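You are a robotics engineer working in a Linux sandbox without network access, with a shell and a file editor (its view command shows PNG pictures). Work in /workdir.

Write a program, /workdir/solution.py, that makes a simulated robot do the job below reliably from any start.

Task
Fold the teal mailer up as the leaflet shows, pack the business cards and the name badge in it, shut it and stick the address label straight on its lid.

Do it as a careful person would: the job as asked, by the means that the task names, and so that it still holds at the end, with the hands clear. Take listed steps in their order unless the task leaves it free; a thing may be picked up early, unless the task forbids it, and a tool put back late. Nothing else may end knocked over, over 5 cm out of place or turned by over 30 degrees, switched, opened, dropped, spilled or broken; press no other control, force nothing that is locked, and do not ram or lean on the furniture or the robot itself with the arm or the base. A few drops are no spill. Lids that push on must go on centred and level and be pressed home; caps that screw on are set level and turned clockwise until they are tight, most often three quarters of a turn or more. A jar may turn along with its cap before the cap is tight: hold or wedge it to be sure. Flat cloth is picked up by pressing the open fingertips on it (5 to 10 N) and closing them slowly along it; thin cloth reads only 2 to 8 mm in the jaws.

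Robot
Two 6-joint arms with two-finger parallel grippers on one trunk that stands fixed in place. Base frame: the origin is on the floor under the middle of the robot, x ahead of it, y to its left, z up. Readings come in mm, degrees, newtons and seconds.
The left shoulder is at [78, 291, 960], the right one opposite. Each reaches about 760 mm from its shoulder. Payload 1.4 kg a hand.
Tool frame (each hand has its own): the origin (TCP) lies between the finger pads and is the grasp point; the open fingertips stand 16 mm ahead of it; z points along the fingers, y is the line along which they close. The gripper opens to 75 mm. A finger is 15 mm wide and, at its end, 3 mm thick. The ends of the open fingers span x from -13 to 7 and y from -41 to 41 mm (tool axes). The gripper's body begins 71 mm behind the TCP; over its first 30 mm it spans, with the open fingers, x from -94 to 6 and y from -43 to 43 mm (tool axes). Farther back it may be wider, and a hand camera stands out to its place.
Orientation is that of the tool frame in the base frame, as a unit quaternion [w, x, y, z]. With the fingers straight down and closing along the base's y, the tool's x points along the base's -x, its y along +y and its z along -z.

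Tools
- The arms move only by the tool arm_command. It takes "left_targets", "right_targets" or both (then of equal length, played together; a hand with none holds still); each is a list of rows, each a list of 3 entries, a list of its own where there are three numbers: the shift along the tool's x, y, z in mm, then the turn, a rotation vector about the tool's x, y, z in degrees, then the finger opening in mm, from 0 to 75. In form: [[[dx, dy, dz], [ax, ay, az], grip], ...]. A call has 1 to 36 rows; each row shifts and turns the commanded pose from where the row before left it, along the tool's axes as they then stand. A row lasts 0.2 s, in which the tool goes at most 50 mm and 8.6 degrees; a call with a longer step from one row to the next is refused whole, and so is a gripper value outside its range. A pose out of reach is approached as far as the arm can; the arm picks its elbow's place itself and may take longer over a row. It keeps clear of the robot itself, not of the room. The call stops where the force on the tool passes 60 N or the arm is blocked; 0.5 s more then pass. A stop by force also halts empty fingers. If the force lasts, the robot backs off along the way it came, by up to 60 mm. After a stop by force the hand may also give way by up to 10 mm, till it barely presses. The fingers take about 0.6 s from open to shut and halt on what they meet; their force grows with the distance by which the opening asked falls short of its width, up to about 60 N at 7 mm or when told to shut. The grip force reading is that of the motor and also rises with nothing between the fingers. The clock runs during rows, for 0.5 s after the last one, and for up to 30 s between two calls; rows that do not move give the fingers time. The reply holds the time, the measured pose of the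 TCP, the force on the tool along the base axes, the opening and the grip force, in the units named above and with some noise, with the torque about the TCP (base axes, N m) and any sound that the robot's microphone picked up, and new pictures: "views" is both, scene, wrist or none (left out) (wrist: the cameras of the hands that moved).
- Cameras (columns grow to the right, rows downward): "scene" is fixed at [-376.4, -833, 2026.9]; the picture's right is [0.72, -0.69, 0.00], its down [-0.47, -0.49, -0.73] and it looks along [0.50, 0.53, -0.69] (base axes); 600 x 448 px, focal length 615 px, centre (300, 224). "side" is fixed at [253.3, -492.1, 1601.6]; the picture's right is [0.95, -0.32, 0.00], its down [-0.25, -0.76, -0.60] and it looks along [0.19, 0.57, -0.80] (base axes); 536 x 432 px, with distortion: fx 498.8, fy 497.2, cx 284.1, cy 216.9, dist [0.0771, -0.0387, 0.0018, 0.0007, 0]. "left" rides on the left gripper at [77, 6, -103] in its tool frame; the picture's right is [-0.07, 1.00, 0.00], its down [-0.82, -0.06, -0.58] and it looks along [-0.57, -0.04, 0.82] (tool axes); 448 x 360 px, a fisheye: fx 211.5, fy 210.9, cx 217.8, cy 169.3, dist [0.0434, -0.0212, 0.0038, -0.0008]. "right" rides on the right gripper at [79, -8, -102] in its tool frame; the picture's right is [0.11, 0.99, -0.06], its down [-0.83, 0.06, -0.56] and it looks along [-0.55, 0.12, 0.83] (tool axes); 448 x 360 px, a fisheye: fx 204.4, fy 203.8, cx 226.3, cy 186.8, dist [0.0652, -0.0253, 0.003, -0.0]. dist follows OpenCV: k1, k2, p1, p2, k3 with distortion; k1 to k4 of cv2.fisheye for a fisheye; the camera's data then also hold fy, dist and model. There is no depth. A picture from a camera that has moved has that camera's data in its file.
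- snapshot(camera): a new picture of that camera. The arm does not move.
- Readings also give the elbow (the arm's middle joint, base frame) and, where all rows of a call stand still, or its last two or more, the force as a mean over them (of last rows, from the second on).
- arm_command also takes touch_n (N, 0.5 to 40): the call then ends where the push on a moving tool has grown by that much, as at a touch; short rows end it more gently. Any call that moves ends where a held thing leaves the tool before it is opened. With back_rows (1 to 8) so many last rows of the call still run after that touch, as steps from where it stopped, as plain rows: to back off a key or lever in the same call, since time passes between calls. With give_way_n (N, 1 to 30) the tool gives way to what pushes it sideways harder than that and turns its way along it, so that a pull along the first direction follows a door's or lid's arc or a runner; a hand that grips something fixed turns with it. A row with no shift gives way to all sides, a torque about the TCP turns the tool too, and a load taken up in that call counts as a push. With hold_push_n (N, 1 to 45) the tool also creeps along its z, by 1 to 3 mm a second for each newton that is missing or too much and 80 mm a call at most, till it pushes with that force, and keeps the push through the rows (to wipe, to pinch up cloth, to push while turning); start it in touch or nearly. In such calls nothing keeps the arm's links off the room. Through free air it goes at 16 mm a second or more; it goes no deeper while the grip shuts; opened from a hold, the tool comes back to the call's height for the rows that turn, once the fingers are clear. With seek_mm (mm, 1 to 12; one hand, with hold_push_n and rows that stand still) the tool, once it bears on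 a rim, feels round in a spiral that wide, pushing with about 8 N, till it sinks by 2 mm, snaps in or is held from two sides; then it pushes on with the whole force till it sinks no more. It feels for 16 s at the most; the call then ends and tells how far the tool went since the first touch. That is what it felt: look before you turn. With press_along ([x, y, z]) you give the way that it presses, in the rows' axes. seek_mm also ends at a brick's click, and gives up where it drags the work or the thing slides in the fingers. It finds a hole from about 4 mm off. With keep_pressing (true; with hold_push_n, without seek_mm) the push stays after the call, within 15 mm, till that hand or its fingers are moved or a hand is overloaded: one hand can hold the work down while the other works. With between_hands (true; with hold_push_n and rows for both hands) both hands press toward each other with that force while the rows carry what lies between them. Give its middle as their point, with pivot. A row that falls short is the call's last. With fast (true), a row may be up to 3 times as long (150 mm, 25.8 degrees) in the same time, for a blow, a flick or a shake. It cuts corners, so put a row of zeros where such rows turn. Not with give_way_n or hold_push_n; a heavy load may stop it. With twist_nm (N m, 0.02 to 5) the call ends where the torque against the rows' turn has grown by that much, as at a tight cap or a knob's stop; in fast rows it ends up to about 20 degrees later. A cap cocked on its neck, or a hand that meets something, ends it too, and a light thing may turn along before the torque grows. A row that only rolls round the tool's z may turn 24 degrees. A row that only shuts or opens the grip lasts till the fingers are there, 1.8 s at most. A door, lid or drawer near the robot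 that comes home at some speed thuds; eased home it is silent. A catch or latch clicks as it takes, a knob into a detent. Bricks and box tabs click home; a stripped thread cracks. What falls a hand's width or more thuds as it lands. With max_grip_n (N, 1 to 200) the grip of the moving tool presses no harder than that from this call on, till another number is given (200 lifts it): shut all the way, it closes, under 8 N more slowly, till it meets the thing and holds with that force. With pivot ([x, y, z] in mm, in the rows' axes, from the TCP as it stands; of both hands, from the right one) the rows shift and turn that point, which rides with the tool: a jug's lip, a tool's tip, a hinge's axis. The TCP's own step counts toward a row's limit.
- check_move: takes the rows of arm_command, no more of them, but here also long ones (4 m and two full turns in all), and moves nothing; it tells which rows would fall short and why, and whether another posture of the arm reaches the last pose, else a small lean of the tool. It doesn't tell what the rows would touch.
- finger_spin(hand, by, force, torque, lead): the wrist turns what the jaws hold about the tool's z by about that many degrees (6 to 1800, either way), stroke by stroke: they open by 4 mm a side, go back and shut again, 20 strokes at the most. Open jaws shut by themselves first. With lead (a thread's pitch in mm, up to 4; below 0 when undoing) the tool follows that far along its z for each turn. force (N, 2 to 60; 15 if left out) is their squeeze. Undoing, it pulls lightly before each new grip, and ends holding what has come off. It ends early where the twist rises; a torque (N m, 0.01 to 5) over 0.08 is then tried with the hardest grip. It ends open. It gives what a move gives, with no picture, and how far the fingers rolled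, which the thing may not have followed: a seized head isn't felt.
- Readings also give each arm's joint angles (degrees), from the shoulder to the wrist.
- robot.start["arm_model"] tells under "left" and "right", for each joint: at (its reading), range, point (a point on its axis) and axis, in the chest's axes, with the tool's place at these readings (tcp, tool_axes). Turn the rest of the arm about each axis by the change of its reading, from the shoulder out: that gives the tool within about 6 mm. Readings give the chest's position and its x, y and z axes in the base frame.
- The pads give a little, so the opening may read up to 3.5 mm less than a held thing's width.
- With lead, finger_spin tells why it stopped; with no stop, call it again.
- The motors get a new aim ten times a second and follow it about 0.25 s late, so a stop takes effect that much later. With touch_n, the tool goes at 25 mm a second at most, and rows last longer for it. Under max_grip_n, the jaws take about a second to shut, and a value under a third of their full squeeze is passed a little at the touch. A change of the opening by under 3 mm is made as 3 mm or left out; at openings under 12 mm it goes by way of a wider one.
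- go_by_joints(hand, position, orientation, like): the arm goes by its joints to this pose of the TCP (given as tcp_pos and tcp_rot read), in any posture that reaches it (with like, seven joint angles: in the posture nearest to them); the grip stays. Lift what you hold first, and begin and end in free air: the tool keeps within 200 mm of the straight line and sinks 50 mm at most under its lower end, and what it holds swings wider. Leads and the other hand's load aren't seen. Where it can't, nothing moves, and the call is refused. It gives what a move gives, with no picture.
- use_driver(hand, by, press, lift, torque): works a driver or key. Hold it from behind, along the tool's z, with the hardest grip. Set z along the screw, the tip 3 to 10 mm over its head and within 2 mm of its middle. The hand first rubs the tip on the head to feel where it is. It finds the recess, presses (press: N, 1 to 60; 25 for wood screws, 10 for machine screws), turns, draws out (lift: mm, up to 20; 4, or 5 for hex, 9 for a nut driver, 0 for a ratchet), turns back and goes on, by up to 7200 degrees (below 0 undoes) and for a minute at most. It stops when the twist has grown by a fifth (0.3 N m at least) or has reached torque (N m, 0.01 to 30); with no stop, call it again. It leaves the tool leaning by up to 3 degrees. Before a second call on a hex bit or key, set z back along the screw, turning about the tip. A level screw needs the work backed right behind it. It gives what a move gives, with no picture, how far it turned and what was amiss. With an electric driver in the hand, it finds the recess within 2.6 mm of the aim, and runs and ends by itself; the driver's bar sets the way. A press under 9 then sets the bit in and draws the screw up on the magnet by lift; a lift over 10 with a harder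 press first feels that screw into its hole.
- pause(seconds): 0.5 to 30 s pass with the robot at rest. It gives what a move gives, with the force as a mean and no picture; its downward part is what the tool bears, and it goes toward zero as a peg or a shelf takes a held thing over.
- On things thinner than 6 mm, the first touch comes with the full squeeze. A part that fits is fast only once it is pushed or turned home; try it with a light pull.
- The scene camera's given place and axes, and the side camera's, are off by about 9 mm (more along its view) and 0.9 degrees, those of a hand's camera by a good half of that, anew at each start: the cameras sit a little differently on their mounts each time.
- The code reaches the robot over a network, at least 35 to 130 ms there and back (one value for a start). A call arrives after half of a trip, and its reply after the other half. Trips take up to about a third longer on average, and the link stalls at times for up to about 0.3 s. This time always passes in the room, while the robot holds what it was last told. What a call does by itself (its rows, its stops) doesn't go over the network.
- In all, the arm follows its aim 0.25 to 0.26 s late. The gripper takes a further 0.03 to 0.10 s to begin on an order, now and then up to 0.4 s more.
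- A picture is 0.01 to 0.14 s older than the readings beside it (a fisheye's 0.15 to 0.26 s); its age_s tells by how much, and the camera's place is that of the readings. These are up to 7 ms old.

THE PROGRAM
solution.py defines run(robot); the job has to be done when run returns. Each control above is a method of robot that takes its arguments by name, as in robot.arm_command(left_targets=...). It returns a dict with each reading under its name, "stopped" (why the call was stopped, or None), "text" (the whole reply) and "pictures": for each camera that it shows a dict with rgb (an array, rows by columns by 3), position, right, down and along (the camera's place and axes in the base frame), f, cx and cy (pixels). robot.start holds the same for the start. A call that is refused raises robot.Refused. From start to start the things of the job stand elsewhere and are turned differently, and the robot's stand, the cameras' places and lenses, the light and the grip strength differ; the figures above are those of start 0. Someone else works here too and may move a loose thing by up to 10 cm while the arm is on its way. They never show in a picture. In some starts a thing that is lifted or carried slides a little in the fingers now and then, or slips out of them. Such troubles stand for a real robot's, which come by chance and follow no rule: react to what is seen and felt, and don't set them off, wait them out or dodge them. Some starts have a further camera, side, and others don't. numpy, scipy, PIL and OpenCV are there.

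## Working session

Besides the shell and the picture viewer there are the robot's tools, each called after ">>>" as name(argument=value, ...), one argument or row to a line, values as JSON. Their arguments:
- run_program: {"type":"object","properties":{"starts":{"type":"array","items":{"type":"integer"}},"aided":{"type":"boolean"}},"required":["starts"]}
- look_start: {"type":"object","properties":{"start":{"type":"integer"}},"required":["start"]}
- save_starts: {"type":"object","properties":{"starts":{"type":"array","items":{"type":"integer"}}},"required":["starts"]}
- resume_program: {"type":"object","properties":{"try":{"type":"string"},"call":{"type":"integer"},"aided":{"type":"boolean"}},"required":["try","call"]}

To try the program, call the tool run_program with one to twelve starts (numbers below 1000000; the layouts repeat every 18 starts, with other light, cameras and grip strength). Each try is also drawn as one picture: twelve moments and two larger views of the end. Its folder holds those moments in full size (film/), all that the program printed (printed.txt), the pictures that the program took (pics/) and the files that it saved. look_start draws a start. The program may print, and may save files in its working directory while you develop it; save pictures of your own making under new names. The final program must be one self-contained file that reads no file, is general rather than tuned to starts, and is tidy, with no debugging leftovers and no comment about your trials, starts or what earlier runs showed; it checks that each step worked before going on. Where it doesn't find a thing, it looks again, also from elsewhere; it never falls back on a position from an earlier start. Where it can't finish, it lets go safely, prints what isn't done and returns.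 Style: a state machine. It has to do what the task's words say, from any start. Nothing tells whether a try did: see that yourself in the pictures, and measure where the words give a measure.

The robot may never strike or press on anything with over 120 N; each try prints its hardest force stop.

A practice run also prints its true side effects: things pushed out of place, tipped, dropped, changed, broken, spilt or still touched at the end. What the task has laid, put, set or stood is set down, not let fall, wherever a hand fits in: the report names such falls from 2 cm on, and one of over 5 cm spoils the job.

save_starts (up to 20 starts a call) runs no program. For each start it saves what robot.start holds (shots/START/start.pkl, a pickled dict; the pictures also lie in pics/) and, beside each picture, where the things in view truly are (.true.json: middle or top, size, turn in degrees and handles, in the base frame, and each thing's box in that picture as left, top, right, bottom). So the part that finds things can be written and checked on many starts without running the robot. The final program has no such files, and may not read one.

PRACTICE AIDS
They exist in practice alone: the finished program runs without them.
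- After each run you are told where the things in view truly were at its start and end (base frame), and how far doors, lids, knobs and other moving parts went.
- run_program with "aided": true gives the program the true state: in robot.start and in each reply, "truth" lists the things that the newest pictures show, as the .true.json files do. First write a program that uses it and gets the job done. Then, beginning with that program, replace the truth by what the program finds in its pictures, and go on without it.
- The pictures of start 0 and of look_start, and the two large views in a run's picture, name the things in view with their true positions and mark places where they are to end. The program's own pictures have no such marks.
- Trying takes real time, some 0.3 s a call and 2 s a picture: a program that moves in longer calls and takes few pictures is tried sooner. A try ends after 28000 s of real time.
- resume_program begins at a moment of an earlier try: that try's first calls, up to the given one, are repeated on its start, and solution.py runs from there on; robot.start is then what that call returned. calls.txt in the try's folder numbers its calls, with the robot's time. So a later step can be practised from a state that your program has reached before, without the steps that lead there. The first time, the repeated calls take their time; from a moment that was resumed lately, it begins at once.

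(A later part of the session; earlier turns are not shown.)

```bash
cd /workdir/s && cat 80_job.py
```

```text
# ---------------------------------------------------------------------------- the state machine

SITES = np.array(list(itertools.product(np.arange(335, 486, 15.0), np.arange(-240, 241, 24.0), np.arange(-114, -65, 8.0))))
OVERHANG = 21           # of the front wall over the bench's edge, for the first fold
LABEL_SEATS = shift(20, 0, WALL + CARD) @ turn(Z, np.array([90, -90]))
LABEL_SAG = 6           # degrees by which it hangs from the jaws
CLEARING_TILTS, PACKING_TILTS, OVER_WALL = (20, 30, 10, 0, 38, -10, 45), (36, 32, 40), 68
HOLDING_GRIP = {CARDS: 10, BADGE: 4}       # newtons
STATES = ('survey', 'lay_out_blank', 'fold_front', 'fold_back', 'fold_ears', 'fold_sides', 'pack',
          'fold_wings', 'fold_flap', 'shut', 'take_label', 'stick_label', 'press_label', 'inspect')
PATIENCE = dict.fromkeys(STATES, 14) | {'lay_out_blank': 30, 'pack': 20}       # visits that a state may have


def cheapest(options):
    return min(options, key=lambda option: option[0])


class Job:
    """Each state is a method that does a part of the job, or sees it done, and names the next state."""

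    def __init__(self, robot):
        self.bench = Bench()
        self.hands = Hands(robot, self.bench)
        self.eyes, self.worker = Eyes(self.hands), Worker(self.hands)
        self.slider = Slider(self.worker)
        self.state, self.visits, self.shaken = 'survey', Counter(), False
        self.peaks, self.locked = {}, set()
        self.label_grip = self.label_home = None

    @property
    def mailer(self):
        return self.bench.mailer

    def run(self):
        while self.state != 'done':
            self.visits[self.state] += 1
            if self.visits[self.state] > PATIENCE[self.state]:
                self.give_up()
                return
            self.advance()

    def advance(self):
        try:
            if self.shaken:
                self.recover()
            self.state = getattr(self, self.state)()
        except Setback as setback:
            print(f'{self.state}: {setback}')
            self.shaken = True

    def recover(self):
        """Frees the hands after a setback and looks at the mailer anew."""
        self.free_hands()
        if self.mailer:
            self.eyes.watch(PANEL)
        if self.hands[RIGHT].load:
            self.lay_aside(self.swept_by(self.mailer.pose[None]))
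        self.shaken = False

    def give_up(self):
        print('Not done:', ', '.join(STATES[STATES.index(self.state):]).replace('_', ' '))
        for step in (self.recover, self.return_label, lambda: self.hands.park(LEFT), lambda: self.hands.park(RIGHT)):
            try:
                step()
            except Setback as setback:
                print(f'letting go: {setback}')

    def free_hands(self):
        if self.hands[RIGHT].has_lost_item():
            item, self.hands[RIGHT].load = self.hands[RIGHT].held(), None
            self.eyes.note(item._replace(pose=shift(*place(item.pose)[:2], self.bench.height + item.size[Z])))
        for hand in sorted(HANDS, key=lambda hand: -place(self.hands[hand].pose)[Z]):
            if self.hands[hand].load is None:
                self.worker.withdraw(hand)
                self.hands[hand].squeeze = FULL_GRIP
            if self.hands[hand].adrift:
                self.hands.realign(hand)

    # ---- choosing where to work

    def loose_items(self):
        return [self.bench.things[name] for name in ITEMS if name not in self.bench.packed]

    def site_costs(self, sites):
        """How poor these places are for the mailer as it is, whatever is to be done there."""
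        points = carry(sites, self.mailer.moved(np.eye(4)).edges()[0][::5])
        gaps = self.bench.distance(points, (MAILER,) + ITEMS).min(1)
        crowding = sum(distance_to_block(points, *item.block()).min(1) < 15 for item in self.loose_items())
        return 3 * np.maximum(15 - gaps, 0) + 8 * crowding

    def best_site(self, scripts, sites, fits_here, leans=LEANS):
        """The best pose for the mailer (None: where it is) and the best of the scripts to play there."""
        x, y = place(sites)[:, X], place(sites)[:, Y]
        costs = self.site_costs(sites)
        liking = 0.06 * np.abs(x - 395) + 0.025 * np.abs(y) + 0.12 * np.abs(yaw_of(sites) + 90 - 0.6 * atan(y, x))
        order = np.argsort(costs + liking)
        costs += (30 if 20 < self.mailer['back'] < 50 else 10) + 0.5 * liking
        options = []
        for rank, script in enumerate(scripts if fits_here else []):
            options.append((self.worker.judge_at_mailer(script, self.mailer.pose, leans)[0] + 2 * rank, None, rank))
        for few in [order[:90:2]] + np.array_split(order, len(order) // 90 + 1):
            for rank, script in enumerate(scripts):
                totals = costs[few] + self.worker.judge_at_mailer(script, sites[few], leans)[0] + 2 * rank
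                options.append((totals.min(), sites[few[totals.argmin()]], rank))
            total, site, choice = cheapest(options)
            if total < costs.min() + 15:
                break
        LOG('site', choice, site is not None and (place(site), yaw_of(site)), total, [int(o[0]) for o in options if o[1] is None], len(options))
        return site, choice

    def bring_mailer(self, scripts, leans=LEANS, overhang=-10):
        """Takes the mailer to where one of the scripts can be played, and tells which."""
        def jutting(poses):
            return -self.bench.inset(carry(poses, [(x, -HALF_DEPTH, 0) for x in (-HALF_WIDTH, HALF_WIDTH)])).min(-1)

        sites = shift(SITES[:, 0], SITES[:, 1], place(self.mailer.pose)[Z]) @ turn(Z, SITES[:, 2])
        site, choice = self.best_site(scripts, sites[jutting(sites) < overhang], jutting(self.mailer.pose) < overhang + 10, leans)
        if site is not None:
            self.carry_mailer(site)
        return choice

    def work_on_mailer(self, scripts, later=(), leans=LEANS):
        return self.perform(scripts[self.bring_mailer([script + list(later) for script in scripts], leans)], later, leans=leans)

    def perform(self, script, later=(), path=None, leans=LEANS):
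        """Makes room for a script and for the mailer's path, and plays the script; gives the hands' leans."""
        frame = self.mailer.pose
        leans = self.worker.judge_at_mailer(script + list(later), frame, leans)[1]
        sweeps = self.worker.sweeps(script, frame, leans)
        self.make_room(np.vstack(list(sweeps.values()) + ([] if path is None else [self.swept_by(path)])))
        for hand in sweeps:
            self.hands.make_way(hand, frame @ key_ways(script, hand)[0])
        LOG('leans', leans)
        self.worker.play(script, frame, leans)
        return leans

    def swept_by(self, path):
        points = carry(path, self.mailer.moved(np.eye(4)).edges()[0][::4]).reshape(-1, 3)
        return np.c_[points, np.full(len(points), 4)]

    def easiest(self, scripts):
        return min(scripts, key=lambda script: self.worker.judge_at_mailer(script, self.mailer.pose)[0])

    def carry_mailer(self, site):
        here = self.mailer.pose
        script = self.easiest([carry_script(hand, self.mailer, inv(here) @ site) for hand in HANDS])
        self.perform(script, path=blend(here, site, np.linspace(0, 1, 8)))
        self.bench.mailer = self.mailer.moved(site)
        self.eyes.watch()

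    def make_room(self, spheres):
        """Sets aside the items that lie in the way of these spheres (x, y, z, radius)."""
        for name in [item.name for item in self.loose_items()]:
            if (distance_to_block(spheres[:, :3], *self.bench.things[name].block()) - spheres[:, 3]).min() < 10:
                self.set_aside(name, spheres)

    # ---- handling the items

    def grip_costs(self, item, poses, tilts):
        """The grips (half turn, tilt) with these tilts, and how hard each is with the item at each of these poses."""
        grips = list(itertools.product((0, 180), tilts))
        ignoring = (item.name, MAILER) if self.mailer['front'] < 20 else (item.name,)
        return grips, np.array([tilts.index(tilt) + self.worker.judge(pick_script(RIGHT, item, on_item(item, half_turn, tilt)), poses, ignoring)[0]
                                for half_turn, tilt in grips])

    def pick_up(self, item, tilts):
        """Picks an item up, if a grip with one of these tilts is in reach; tells whether one was."""
        grips, costs = self.grip_costs(item, item.pose, tilts)
        half_turn, tilt = grips[costs.argmin()]
        LOG('easiest', half_turn, tilt, costs.min())
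        if costs.min() > 20:
            return False
        arm, (hover, lower) = self.hands[RIGHT], pick_script(RIGHT, item, on_item(item, half_turn, tilt))
        self.worker.play([hover], item.pose)
        if not self.eyes.still_there(item.name, RIGHT):
            raise Setback(f'the {item.name} moved')
        self.worker.play([lower], item.pose)
        self.hands.grasp(RIGHT, item.size[Y], HOLDING_GRIP[item.name])
        arm.load = item._replace(pose=inv(on_item(item, 0, tilt)))
        del self.bench.things[item.name]
        self.hands.follow(RIGHT, [Way(shift(0, 0, 45) @ arm.aim.pose, arm.aim.grip)])
        return True

    def put_down(self, seat, depth):
        arm = self.hands[RIGHT]
        *lower, leave = put_script(RIGHT, arm.aim.grip, inv(arm.load.pose), depth)
        self.worker.play(lower, seat)
        self.eyes.note(arm.load._replace(pose=seat))
        arm.load = None
        self.worker.play([leave], seat)
        arm.squeeze = FULL_GRIP

    def best_rake(self, item):
        """The cost, script and frame of the best way to draw an item to where it can be gripped."""
        headings = np.arange(0, 360, 10.0)
        frames, options = rake_frames(item, headings), []
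        for length in (50, 100):
            paths = shift(*(-np.linspace(0.4 * length, length + 15, 5)[:, None] * frames[:, None, :3, 0]).T) @ item.pose
            outline = np.vstack([item._replace(pose=np.eye(4)).corners()[1::2], np.zeros(3)])
            points = carry(paths, outline)
            room = np.minimum(self.bench.distance(points, (item.name,)), self.bench.inset(points) - 15).min((0, 2))
            ends = shift(*-length * frames[:, :3, 0].T) @ item.pose
            costs = (3 * np.maximum(8 - room, 0) + 0.4 * np.minimum(self.grip_costs(item, ends, CLEARING_TILTS)[1].min(0), 60)
                     + 0.1 * np.maximum(norm((place(ends) - SHOULDER[RIGHT])[:, :2], axis=1) - 480, 0) + 3 * np.abs(sin(2 * headings)))
            for tilt, roll in itertools.product(range(0, 61, 5), (0, 90, -90, 180)):
                script = rake_script(RIGHT, length, tilt, roll)
                totals = costs + self.worker.judge(script, frames, (item.name,))[0] + abs(tilt - 10) / 8
                options.append((totals.min(), script, frames[totals.argmin()]))
        return cheapest(options)

    def set_aside(self, name, spheres):
        """Lays an item where it is easy to pick up and clear of these spheres."""
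        self.hands.park(LEFT)
        for _ in range(5):
            item = self.eyes.find(name, RIGHT)
            if self.pick_up(item, CLEARING_TILTS):
                self.lay_aside(spheres)
                return
            neighbours = [other.name for other in self.loose_items() if other.name != name and apart(other.pose, item.pose)[0] < 200]
            cost, script, frame = self.best_rake(item)
            LOG('rake', cost, place(item.pose), yaw_of(frame), place(script[1].ways[-1].pose)[X])
            if cost > 25 and neighbours and self.pick_up(self.eyes.find(neighbours[0], RIGHT), CLEARING_TILTS):
                self.lay_aside(np.vstack([spheres, np.r_[place(item.pose), 150]]))
            elif cost < 90:
                self.worker.play(script, frame)
                self.eyes.note(item._replace(pose=shift(*place(self.hands[RIGHT].pose - frame)[:2], 0) @ item.pose))
            else:
                break
        raise Setback(f'the {name} cannot be picked up')

    def lay_aside(self, spheres):
        item = self.hands[RIGHT].load
        spots = level_points(np.arange(260, 640, 15.0), np.arange(-620, 60, 15.0), self.bench.height + item.size[Z]).reshape(-1, 3)
        out = (spots - SHOULDER[RIGHT]) * [1, 1, 0]
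        seats = shift(*spots.T) @ turn(Z, atan(out[:, Y], out[:, X]))
        corners = carry(seats, item._replace(pose=np.eye(4)).corners()[1::2])
        low = spheres[spheres[:, Z] - spheres[:, 3] < self.bench.height + 40]
        room = np.min([self.bench.distance(corners).min(1), self.bench.distance(spots) - 25, self.bench.inset(corners).min(1) + 15,
                       [(distance_to_block(low[:, :3], seat, item.size / 2) - low[:, 3]).min() for seat in seats]], 0)
        costs = (0.03 * np.maximum(55 - room, 0) ** 2 + 0.04 * np.abs(norm(out, axis=1) - 430) + 0.04 * np.abs(spots[:, Y] + 440)
                 + self.worker.judge(put_script(RIGHT, item.size[Y], inv(item.pose), 35), seats, ())[0])
        LOG('aside', item.name, spots[costs.argmin()], costs.min(), room[costs.argmin()])
        self.put_down(seats[costs.argmin()], 35)

    def is_inside(self, item):
        return (np.abs(place(inv(self.mailer.pose) @ item.pose)[:2]) < (HALF_WIDTH, HALF_DEPTH)).all()

    def return_label(self):
        if self.hands[LEFT].load:
            self.worker.play(sum(lay_script(LEFT, *self.label_grip), []), self.label_home)
            self.hands[LEFT].load = None

    def lock_side(self, hand, leans):
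        """Levers on a rolled side wall till its tabs click, and lets it go."""
        arm, clicks = self.hands[hand], self.hands.clicks
        for _ in range(4):
            self.worker.play([squeeze_step(hand, min(arm.width + 3.5, 20))], self.mailer.pose, leans)
            if arm.width < 6.8:
                break
        for step in lever_steps(hand):
            home = self.hands.clicks >= clicks + 2
            self.worker.play([step], self.mailer.pose, leans)
            if home or apart(arm.pose, arm.aim.pose)[0] > 90:
                break
        self.hands.wait(6)
        slid = place(arm.pose - self.mailer.pose @ astride_side(hand, 98, 29, 0))
        self.bench.mailer = self.mailer.moved(shift(*slid[:2], 0) @ self.mailer.pose)
        self.hands.let_go(hand, 18)
        self.worker.play(leave_side(hand, arm.width), self.mailer.pose, leans)

    def next_peak(self, crease, usual, wanted, most):
        """How far to overbend a crease: as usual at first, then by what the last bend fell short."""
        if crease in self.peaks and self.mailer[crease] > wanted - 30:
            usual = max(usual, self.peaks[crease] + (wanted - self.mailer[crease]) / SPRING)
        self.peaks[crease] = min(usual, most)
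        return self.peaks[crease]

    # ---- the states

    def survey(self):
        self.eyes.survey()
        return 'lay_out_blank'

    def lay_out_blank(self):
        """Slides the blank till its front wall juts out over the bench's edge, and makes the first fold."""
        def overhangs(poses):
            return -self.bench.inset(carry(poses, [(x, -HALF_DEPTH - WALL, 0) for x in (-50, 50)]))

        if self.mailer['front'] > 50:
            return 'fold_front'
        facing_edge = turn(Z, yaw_of(self.bench.corner) - 90)
        sites = shift(400, np.arange(-260, 261, 10.0), place(self.mailer.pose)[Z]) @ facing_edge
        sites = sites @ shift(0, overhangs(sites).mean(1) - OVERHANG, 0)
        scripts = [first_fold_script(hand, self.mailer, tilt) for tilt in (30, 26, 22, 19) for hand in HANDS]
        here = overhangs(self.mailer.pose)
        ready = here.min() > 14 or (self.mailer['front'] > 30 and abs(wrap(yaw_of(self.mailer.pose) + 90)) < 40)
        site, choice = self.best_site(scripts, sites, ready, LEANS[:3])
        if site is None:
            self.perform(scripts[choice], leans=LEANS[:3])
            self.eyes.watch(['front'])
        else:
            short = max(OVERHANG - here.min(), 0) * (apart(site, self.mailer.pose)[0] < 30 and here.min() > 0)
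            path = self.slider.path(site @ shift(0, -short, 0))
            self.make_room(self.swept_by(path) + [0, 0, 0, 10])
            self.slider.slide(path)
            self.eyes.watch()
        return 'lay_out_blank'

    def fold_front(self):
        if self.mailer['front'] > 84 or self.peaks.get('front') == 165:
            return 'fold_back'
        peak = self.next_peak('front', 149, 89, 165)
        self.work_on_mailer([front_script(hand, self.mailer, peak) for hand in HANDS])
        self.eyes.watch(['front'])
        return 'fold_front'

    def fold_back(self):
        if self.mailer['back'] > 87 or (self.mailer['back'] > 75 and self.peaks.get('back') == 165):
            return 'fold_ears'
        if self.mailer['back'] < 28:
            scripts = [lift_lid_script(hand, self.mailer) for hand in (RIGHT, LEFT)]
            sequels = [back_script(hand, self.mailer.folded({'back': 40}), 152) for hand in (RIGHT, LEFT)]
            self.perform(scripts[self.bring_mailer([script + sequel for script, sequel in zip(scripts, sequels)])])
        else:
            peak = self.next_peak('back', 152, 92, 165)
            self.work_on_mailer([back_script(hand, self.mailer, peak) for hand in (RIGHT, LEFT)])
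        self.eyes.watch(['back', 'lid', 'front'])
        return 'fold_back'

    def fold_ears(self):
        for hand in HANDS:
            peaks = {end: self.next_peak(f'{hand} {end} ear', usual, 93, 162) for end, usual in (('back', 154), ('front', 144))
                     if hand not in self.locked and self.mailer[f'{hand} {end} ear'] < 84}
            if peaks:
                self.work_on_mailer([ears_script(hand, self.mailer, peaks)])
                self.eyes.watch([f'{hand} back ear', f'{hand} front ear'])
                return 'fold_ears'
        self.eyes.fixed.update(name for name in PANEL if name.endswith('ear'))
        return 'fold_sides'

    def fold_sides(self):
        if not self.locked and self.mailer['back'] < 83.5 and self.visits['fold_sides'] % 2:
            self.work_on_mailer([back_script(hand, self.mailer) for hand in (RIGHT, LEFT)])
            self.eyes.watch(['back'])
            return 'fold_sides'
        for hand in (RIGHT, LEFT):
            if hand not in self.locked:
                clicks = self.hands.clicks
                script = straddle_side(hand) if self.mailer[f'{hand} outer'] > 73 else side_script(hand, self.mailer)
                self.lock_side(hand, self.work_on_mailer([script], lever_steps(hand)[:3], LEANS[:3]))
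                self.eyes.watch([f'{hand} {part}' for part in ('outer', 'top', 'inner')])
                if self.hands.clicks > clicks and self.mailer[f'{hand} outer'] > 73:
                    self.locked.add(hand)
                    self.eyes.fixed.update(locked_side(hand))
                    self.bench.mailer = self.mailer.folded(locked_side(hand))
                return 'fold_sides'
        return 'pack'

    def pack(self):
        for item in self.loose_items():
            seat = seat_in_mailer(item)
            self.bring_mailer([put_script(RIGHT, item.size[Y], on_item(item, 0, PACKING_TILTS[0]), OVER_WALL, seat)], NO_LEAN)
            self.hands.park(LEFT)
            item = self.eyes.find(item.name, RIGHT)
            if self.is_inside(item):
                self.bench.packed[item.name] = item._replace(pose=inv(self.mailer.pose) @ item.pose)
                del self.bench.things[item.name]
            elif self.pick_up(item, PACKING_TILTS):
                self.eyes.watch()
                self.hands.park(LEFT)
                self.put_down(self.mailer.pose @ seat, OVER_WALL)
                self.eyes.watch()
            else:
                self.set_aside(item.name, self.swept_by(self.mailer.pose[None]) + [0, 0, 0, 15 * self.visits['pack']])
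            return 'pack'
        return 'fold_wings'

    def fold_wings(self):
        for hand in HANDS:
            if self.mailer[f'{hand} wing'] < 92:
                self.work_on_mailer([wing_script(hand, self.mailer, self.next_peak(f'{hand} wing', 174, 98, 195))])
                self.eyes.watch([f'{hand} wing'])
                return 'fold_wings'
        return 'fold_flap'

    def fold_flap(self):
        if self.mailer['flap'] > 45:
            return 'shut'
        self.work_on_mailer([flap_script(hand, self.mailer, 110) for hand in HANDS])
        self.eyes.watch(['flap'])
        return 'fold_flap'

    def shut(self):
        if self.mailer['lid'] > 70:
            return 'take_label'
        scripts = [shut_script(hand, self.mailer) for hand in (RIGHT, LEFT)]
        self.perform(scripts[self.bring_mailer(scripts, NO_LEAN, overhang=4)], leans=NO_LEAN)
        self.eyes.watch(['lid', 'flap'])
        return 'shut'

    def lay_strains(self, grip, sites):
        """How hard it is to lay the label with this grip, from the front and from the back."""
        return self.worker.judge(sum(lay_script(LEFT, *grip), []), sites[..., None, :, :] @ LABEL_SEATS, (MAILER,))[0]

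    def take_label(self):
        """Peels the label off; where it could not be laid then, the box is first pushed farther out."""
        self.hands.park(RIGHT)
        label = self.eyes.find(LABEL, LEFT)
        pushes = np.array([0, 25, 40, 55, 70, 85, 100])
        sites = self.mailer.pose @ shift(0, pushes, 0)
        pinning = self.worker.judge(sum(pin_steps(RIGHT, LABEL_SEATS[0]), []), sites, (MAILER,))[0]
        site_costs, options = pinning + (pushes > 0) * (14 + 0.1 * pushes + self.site_costs(sites)), []
        for swing, side in itertools.product(range(-75, 76, 15), (1, -1)):
            costs = self.lay_strains((swing, side), sites).min(1) + site_costs + 0.25 * abs(swing)
            for pitch in range(30, 56, 5):
                peel = peel_script(LEFT, swing, pitch, side)
                strain = self.worker.judge(peel, label.pose, (LABEL,))[0] + 0.4 * (pitch - 30)
                options.append((costs.min() + strain, pushes[costs.argmin()], peel, swing, side))
        cost, push, peel, swing, side = cheapest(options)
        LOG('label', cost, push, swing, side, self.lay_strains((swing, side), self.mailer.pose), self.worker.judge(peel, label.pose, (LABEL,))[0])
        if push:
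            self.perform(self.easiest([push_script(hand, push) for hand in HANDS]), leans=LEANS[:3])
            self.bench.mailer = self.mailer.moved(self.mailer.pose @ shift(0, push, 0))
            self.eyes.watch()
            return 'take_label'
        self.worker.play(peel, label.pose)
        if self.eyes.still_there(LABEL, LEFT):
            raise Setback('the label has stayed on the feeder')
        self.hands[LEFT].load = label._replace(pose=inv(on_label(-27, 0, swing, -LABEL_SAG, side)))
        self.label_grip, self.label_home = (swing, side), self.bench.things.pop(LABEL).pose
        return 'stick_label'

    def stick_label(self):
        if self.hands[LEFT].load is None:
            return 'press_label'
        seat = LABEL_SEATS[self.lay_strains(self.label_grip, self.mailer.pose).argmin()]
        hover, lay, leave = lay_script(LEFT, *self.label_grip)
        self.worker.play(hover, self.mailer.pose @ seat)
        self.eyes.watch()
        frame = self.mailer.pose @ seat @ inv(self.eyes.slip_of_label(LEFT))
        self.worker.play(hover + lay, frame)
        self.eyes.note(Thing(STUCK_LABEL, self.mailer.pose @ seat, 1.0))
        self.hands[LEFT].load = None
        pin, unpin = pin_steps(RIGHT, seat)
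        self.worker.play(pin, self.mailer.pose)
        self.worker.play(leave, frame)
        self.worker.play(unpin, self.mailer.pose)
        return 'press_label'

    def press_label(self):
        self.hands.park(LEFT)
        seat = inv(self.mailer.pose) @ self.eyes.find(STUCK_LABEL, RIGHT).pose
        spots = carry(seat, [(-5, 0, 0), (-28, -16, 0), (-28, 16, 0), (28, 16, 0), (28, -16, 0)])
        self.perform(self.easiest([[press_step(hand, x, y, 5) for x, y, _ in spots] for hand in (RIGHT, LEFT)]))
        return 'inspect'

    def inspect(self):
        label = self.eyes.find(STUCK_LABEL, RIGHT)
        self.eyes.watch(['lid'])
        for hand in HANDS:
            self.hands.park(hand)
        if self.mailer['lid'] < 80:
            print('Not done: the lid has come open.')
        askew = wrap(yaw_of(label.pose) - yaw_of(self.mailer.pose), 90)
        LOG('askew', askew, place(inv(self.mailer.pose) @ label.pose))
        if abs(askew) > 8:
            print(f'Not done: the label sits {abs(askew):.0f} degrees askew.')
        return 'done'


def run(robot):
    Job(robot).run()
```

```bash
cd /workdir/s && cat dev.py; grep -n "LOG(" [0-9]*.py
```

```text
# ---- DEV
import pickle, time, traceback, zlib, base64, io, builtins
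np.set_printoptions(precision=1, suppress=True, linewidth=200)
def print(*a, end='\n'): open('out.txt', 'a').write(' '.join(('%.1f' % x if isinstance(x, (float, np.floating)) else str(x)) for x in a) + end)
def LOG(*a): print('   ', *[{k[0]: int(v) for k, v in x.items()} if isinstance(x, dict) else x for x in a])
SHORT = lambda n: ''.join(w[0] for w in n.split()) if ' ' in n else n[:2].replace('li', 'LID')
TN = {'front': 'front wall', 'back': 'back wall', 'lid': 'lid', 'flap': 'tuck flap'}
for _s in HANDS: TN.update({f'{_s} {a}': f'{_s} {b}' for a, b in (('front ear',) * 2, ('back ear',) * 2, ('wing', 'lid wing'), ('outer', 'outer wall'), ('top', 'wall top'), ('inner', 'inner wall'))})
TN = {k: 'teal mailer ' + v for k, v in TN.items()}; TN['floor'] = 'teal mailer'
TC = {'floor': (0, 0), 'lid': (0, 166.7), 'flap': (0, 246.5), 'back': (0, 83.9), 'front': (0, -83.9)}
for _s in HANDS: TC.update({f'{_s} {n}': (SIDE[_s] * x, y) for n, (x, y) in {'wing': (114.2, 168.2), 'back ear': (122.6, 82.4), 'front ear': (122.6, -82.4), 'outer': (129.8, 0), 'top': (161.2, 0), 'inner': (192, 0)}.items()})
def true_mailer(T, fresh, old=None):
    ang = np.array([T[TN[n]].get('now', 0) if TN[n] in fresh or (old is None and TN[n] in T) else (0 if old is None else old[n]) for n in PANEL], float)
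    m = Mailer(np.eye(4), ang); N = [n for n in PANEL if TN[n] in fresh and all(TN[PANELS[k].name] in fresh for k in hangs_on(PANEL[n]))]
    f = T['teal mailer']
    for n in PANEL:
        kids = [k for k in PANEL if k != n and MOVED_BY[PANEL[k], PANEL[n]] and TN[k] in fresh]
        if kids and TN[n] not in fresh and 'teal mailer' in fresh:
            p = m.moved(shift(*f['centre']) @ turn(Z, f['yaw']))
            ang[PANEL[n]] = min(range(0, 120, 2), key=lambda a: sum(norm(place(p.folded({n: a}).frames[PANEL[k]] @ shift(*TC[k], 0)) - T[TN[k]]['centre']) for k in kids))
    if len(N) < 4: return Mailer(shift(*f['centre']) @ turn(Z, f['yaw']), ang)
    A = np.array([place(m.frames[PANEL[n]] @ shift(*TC[n], 0)) for n in N]); B = np.array([T[TN[n]]['centre'] for n in N])
    R = turn(Z, np.degrees(np.angle((((B - B.mean(0))[:, :2] @ [1, 1j]) * ((A - A.mean(0))[:, :2] @ [1, 1j]).conj()).sum())))
    return Mailer(shift(*B.mean(0)) @ R @ shift(*-A.mean(0)), ang)
def brief(m, g=None): return '%d,%d,%d/%.0f ' % (*place(m.pose).round(), yaw_of(m.pose)) + ' '.join('%s=%.0f' % (SHORT(n), m[n]) for n in PANEL if (abs(m[n]) > 2.5 if g is None else abs(m[n] - g.get(n, 0)) > 3.5 and not g.update({n: m[n]})))
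class Tap:
    def __init__(s, r): s.r = r; s.start = r.start; s.Refused = r.Refused; s.n = 0; s.t = 0; s.log = []; s.T = {}; s.age = {}; s.states = []; s.tracks = []; s.note('start', {}, r.start)
    def note(s, name, k, r):
        for t in r.get('truth', []):
            o = s.T.get(t['name'])
            if o and 'mailer' not in t['name'] and 'slat' not in t['name'] and t['name'] not in JOB.bench.packed and JOB.hands[RIGHT].load is None and norm(np.subtract(o['centre'], t['centre'])[:2]) > 8: print('   ~#%d' % s.n, t['name'], np.int32(t['centre']), int(t.get('yaw', 0)), t.get('tilt'))
            s.T[t['name']] = t; s.age[t['name']] = s.n
        s.t = r['time_s'] if 'time_s' in r else s.t
        j = globals().get('JOB')
        s.log.append((s.n, name, k, {a: ({c: {u: v for u, v in p.items() if u != 'rgb'} for c, p in b.items()} if a == 'pictures' else b) for a, b in r.items() if a != 'text'},
                      j and {h: (j.hands[h].command, j.hands[h].wanted, j.hands[h].aim.pose, j.hands[h].aim.force, j.hands[h].errors) for h in HANDS}))
        ex = [f'{a}: {r[a]}'.split('; the comm')[0].replace('stopped: stopped in', 'stop')[:110] for a in r if (a not in s.start or a == 'stopped') and not a.startswith(('stopped ', 'stops ')) and r[a] is not None and not any(w in a for w in ('allow', 'mean', 'truth', 'taken'))]
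        if ex: print('   !#%d' % s.n, *ex)
    def fresh(s, n): return {k for k, a in s.age.items() if a >= n}
    def __getattr__(s, name):
        def call(**k):
            if name == 'arm_command' and globals().get('FILM'): k['views'] = 'scene'
            r = getattr(s.r, name)(**k); s.n += 1; s.note(name, k, r); return r
        return call
class _P(pickle.Pickler):
    def persistent_id(s, o):
        if isinstance(o, Tap): return 'TAP'
        if isinstance(o, type) and globals().get(o.__name__) is o and o.__name__ != 'Counter': return o.__name__
class _U(pickle.Unpickler):
    def persistent_load(s, n): return globals()[n]
def dump_job(j):
    d = j.bench.distances; j.bench.distances = None; f = io.BytesIO(); _P(f).dump(j); j.bench.distances = d; return zlib.compress(f.getvalue())
def load_job(b):
    j = _U(io.BytesIO(zlib.decompress(b))).load(); j.bench.set_clutter(j.bench.clutter)
    f = Job(type('R', (), {'start': dict(TAP.start, pictures={h: dict(rgb=np.random.rand(30, 30, 3), f=1, fy=1, cx=1, cy=1, dist=[0], position=[0, 0, 0], along=[0, 0, 1], right=[1, 0, 0]) for h in HANDS})}))
    for get in (lambda j: j, lambda j: j.bench, lambda j: j.hands, lambda j: j.eyes, lambda j: j.worker, lambda j: j.hands[LEFT], lambda j: j.hands[RIGHT]):
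        for k, v in vars(get(f)).items(): vars(get(j)).setdefault(k, v)
    return j
def save(): pickle.dump(TAP.log, open('log.pkl', 'wb')); pickle.dump((TAP.states, TAP.tracks), open('states.pkl', 'wb'))
def hook(cls, name):
    def deco(f): old = getattr(cls, name); setattr(cls, name, lambda s, *a, **k: f(old, s, *a, **k))
    return deco
@hook(Job, 'advance')
def _(old, s):
    TAP.states.append((TAP.t, TAP.n, s.state, dump_job(s))); print('#%d t%.0f' % (TAP.n, TAP.t), s.state)
    if s.state == STOP or len(TAP.states) > LIMIT: raise SystemExit
    old(s)
@hook(Hands, 'look')
def _(old, s, hand): v = old(s, hand); v.n = TAP.n; return v
@hook(Eyes, 'survey')
def _(old, s):
    old(s); s.G = s.bench.mailer.pose @ inv(true_mailer(TAP.T, TAP.fresh(0)).pose) if TAP.T else None
    LOG('M', brief(s.bench.mailer), 'edge', place(s.bench.corner), yaw_of(s.bench.corner))
@hook(Eyes, 'track')
def _(old, s, views, unsure):
    g = s.bench.mailer; t = None
    if TAP.T and s.G is not None: t = true_mailer(TAP.T, TAP.fresh(min(v.n for v in views)), g); t = t.moved(s.G @ t.pose); LOG('T', brief(t, SHOWN))
    TAP.tracks.append(([v.n for v in views], list(unsure), (g.pose, g.angles), t and (t.pose, t.angles), JOB.state))
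    if USE_TRUTH: return 0, t.moved(shift(0, 0, s.bench.height + 1.1 - t.pose[2, 3]) @ t.pose)
    e, m = old(s, views, unsure)
    if t is None: LOG('M', brief(m, SHOWN), *['?%.2f' % e] * int(e > 0.04))
    else:
        d = np.r_[place(m.pose - t.pose)[:2], wrap(yaw_of(m.pose) - yaw_of(t.pose))]; bad = ['%s=%d' % (SHORT(n), m[n]) for n in PANEL if abs(m[n] - t[n]) > (5 if n in unsure or n in ('front', 'back', 'lid') else 16) and 'top' not in n and 'inner' not in n]
        if bad or norm(d[:2]) > 3.5 or abs(d[2]) > 1.2 or e > 0.04: LOG('M', d, '?%.2f' % e, *bad)
    return e, m
@hook(Worker, 'play')
def _(old, s, script, frame, leans=None):
    on = VERBOSE and (VERBOSE == 1 or JOB.state in VERBOSE)
    if on and CHUNK and (not CHUNK_IF or eval(CHUNK_IF)): script = [st._replace(ways=st.ways[k:k + CHUNK], routed=st.routed and k == 0, **({} if k + CHUNK >= len(st.ways) else dict(width=None, rest=0, folds={}))) for st in script for k in range(0, len(st.ways), CHUNK)]
    for st in script:
        try: old(s, [st._replace(rest=0)], frame, leans)
        finally:
            a = s.hands[st.hand]; o = ''
            if on:
                n = TAP.n + 1
                for c in CAMS: TAP.snapshot(camera={'own': st.hand, 'other': OTHER[st.hand]}.get(c, c))
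                if TAP.T:
                    f = TAP.T['teal mailer']
                    o = 'M%d,%d/%d/%d ' % (*carry(inv(s.bench.mailer.pose) @ JOB.eyes.G, [f['centre']])[0, :2].round(), round(wrap(f['yaw'] + yaw_of(JOB.eyes.G) - yaw_of(s.bench.mailer.pose))), f['tilt']) + ' '.join('%s=%.0f' % (SHORT(k), TAP.T[TN[k]]['now']) for k in PANEL if k != 'floor' and TN[k] in TAP.fresh(n) and abs(TAP.T[TN[k]]['now'] - s.bench.mailer[k]) > 3)
                print('     .%d' % TAP.n, st.hand[0], 'e%d,%d,%d' % tuple((place(a.pose - a.aim.pose) @ frame[:3, :3]).round()), 'w%.1f' % a.width, 'F%.1f,%.1f,%.1f' % tuple(a.aim.force @ frame[:3, :3]) * bool(st.steer), o)
        if st.rest: s.hands.wait(st.rest)
SHOWN = {}; CHUNK = 0; CHUNK_IF = ''; CAMS = ('scene',)
RESUME = []; PATCH = ''; STOP = None; LIMIT = 999; USE_TRUTH = False; VERBOSE = 0
def run(robot):
    global TAP, JOB
    TAP = Tap(robot); t0 = time.time()
    try:
        if RESUME:
            TAP.t, TAP.n, _, b = min(RESUME, key=lambda r: abs(r[0] - robot.start['time_s'])); JOB = load_job(b); JOB.visits.clear(); exec(PATCH, globals())
        else: JOB = Job(TAP)
        JOB.run()
    except SystemExit: pass
    except Exception: print('\n'.join(l for l in traceback.format_exc(-3).split('\n') if '^^' not in l and '~~' not in l))
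    print('#%d t%.0f real %.0f cpu %.0f MB %d' % (TAP.n, TAP.t, time.time() - t0, time.process_time(), __import__('resource').getrusage(0).ru_maxrss / 1024))
    save()
60_motion.py:246:            LOG('grasp', opening, arm.width, arm.grip_force)
65_eyes.py:160:        LOG('held', len(finds) // 7, '%.2f' % share, place(slip), rotvec_of(slip))
80_job.py:108:        LOG('site', choice, site is not None and (place(site), yaw_of(site)), total, [int(o[0]) for o in options if o[1] is None], len(options))
80_job.py:133:        LOG('leans', leans)
80_job.py:170:        LOG('easiest', half_turn, tilt, costs.min())
80_job.py:221:            LOG('rake', cost, place(item.pose), yaw_of(frame), place(script[1].ways[-1].pose)[X])
80_job.py:242:        LOG('aside', item.name, spots[costs.argmin()], costs.min(), room[costs.argmin()])
80_job.py:420:        LOG('label', cost, push, swing, side, self.lay_strains((swing, side), self.mailer.pose), self.worker.judge(peel, label.pose, (LABEL,))[0])
80_job.py:465:        LOG('askew', askew, place(inv(self.mailer.pose) @ label.pose))
```

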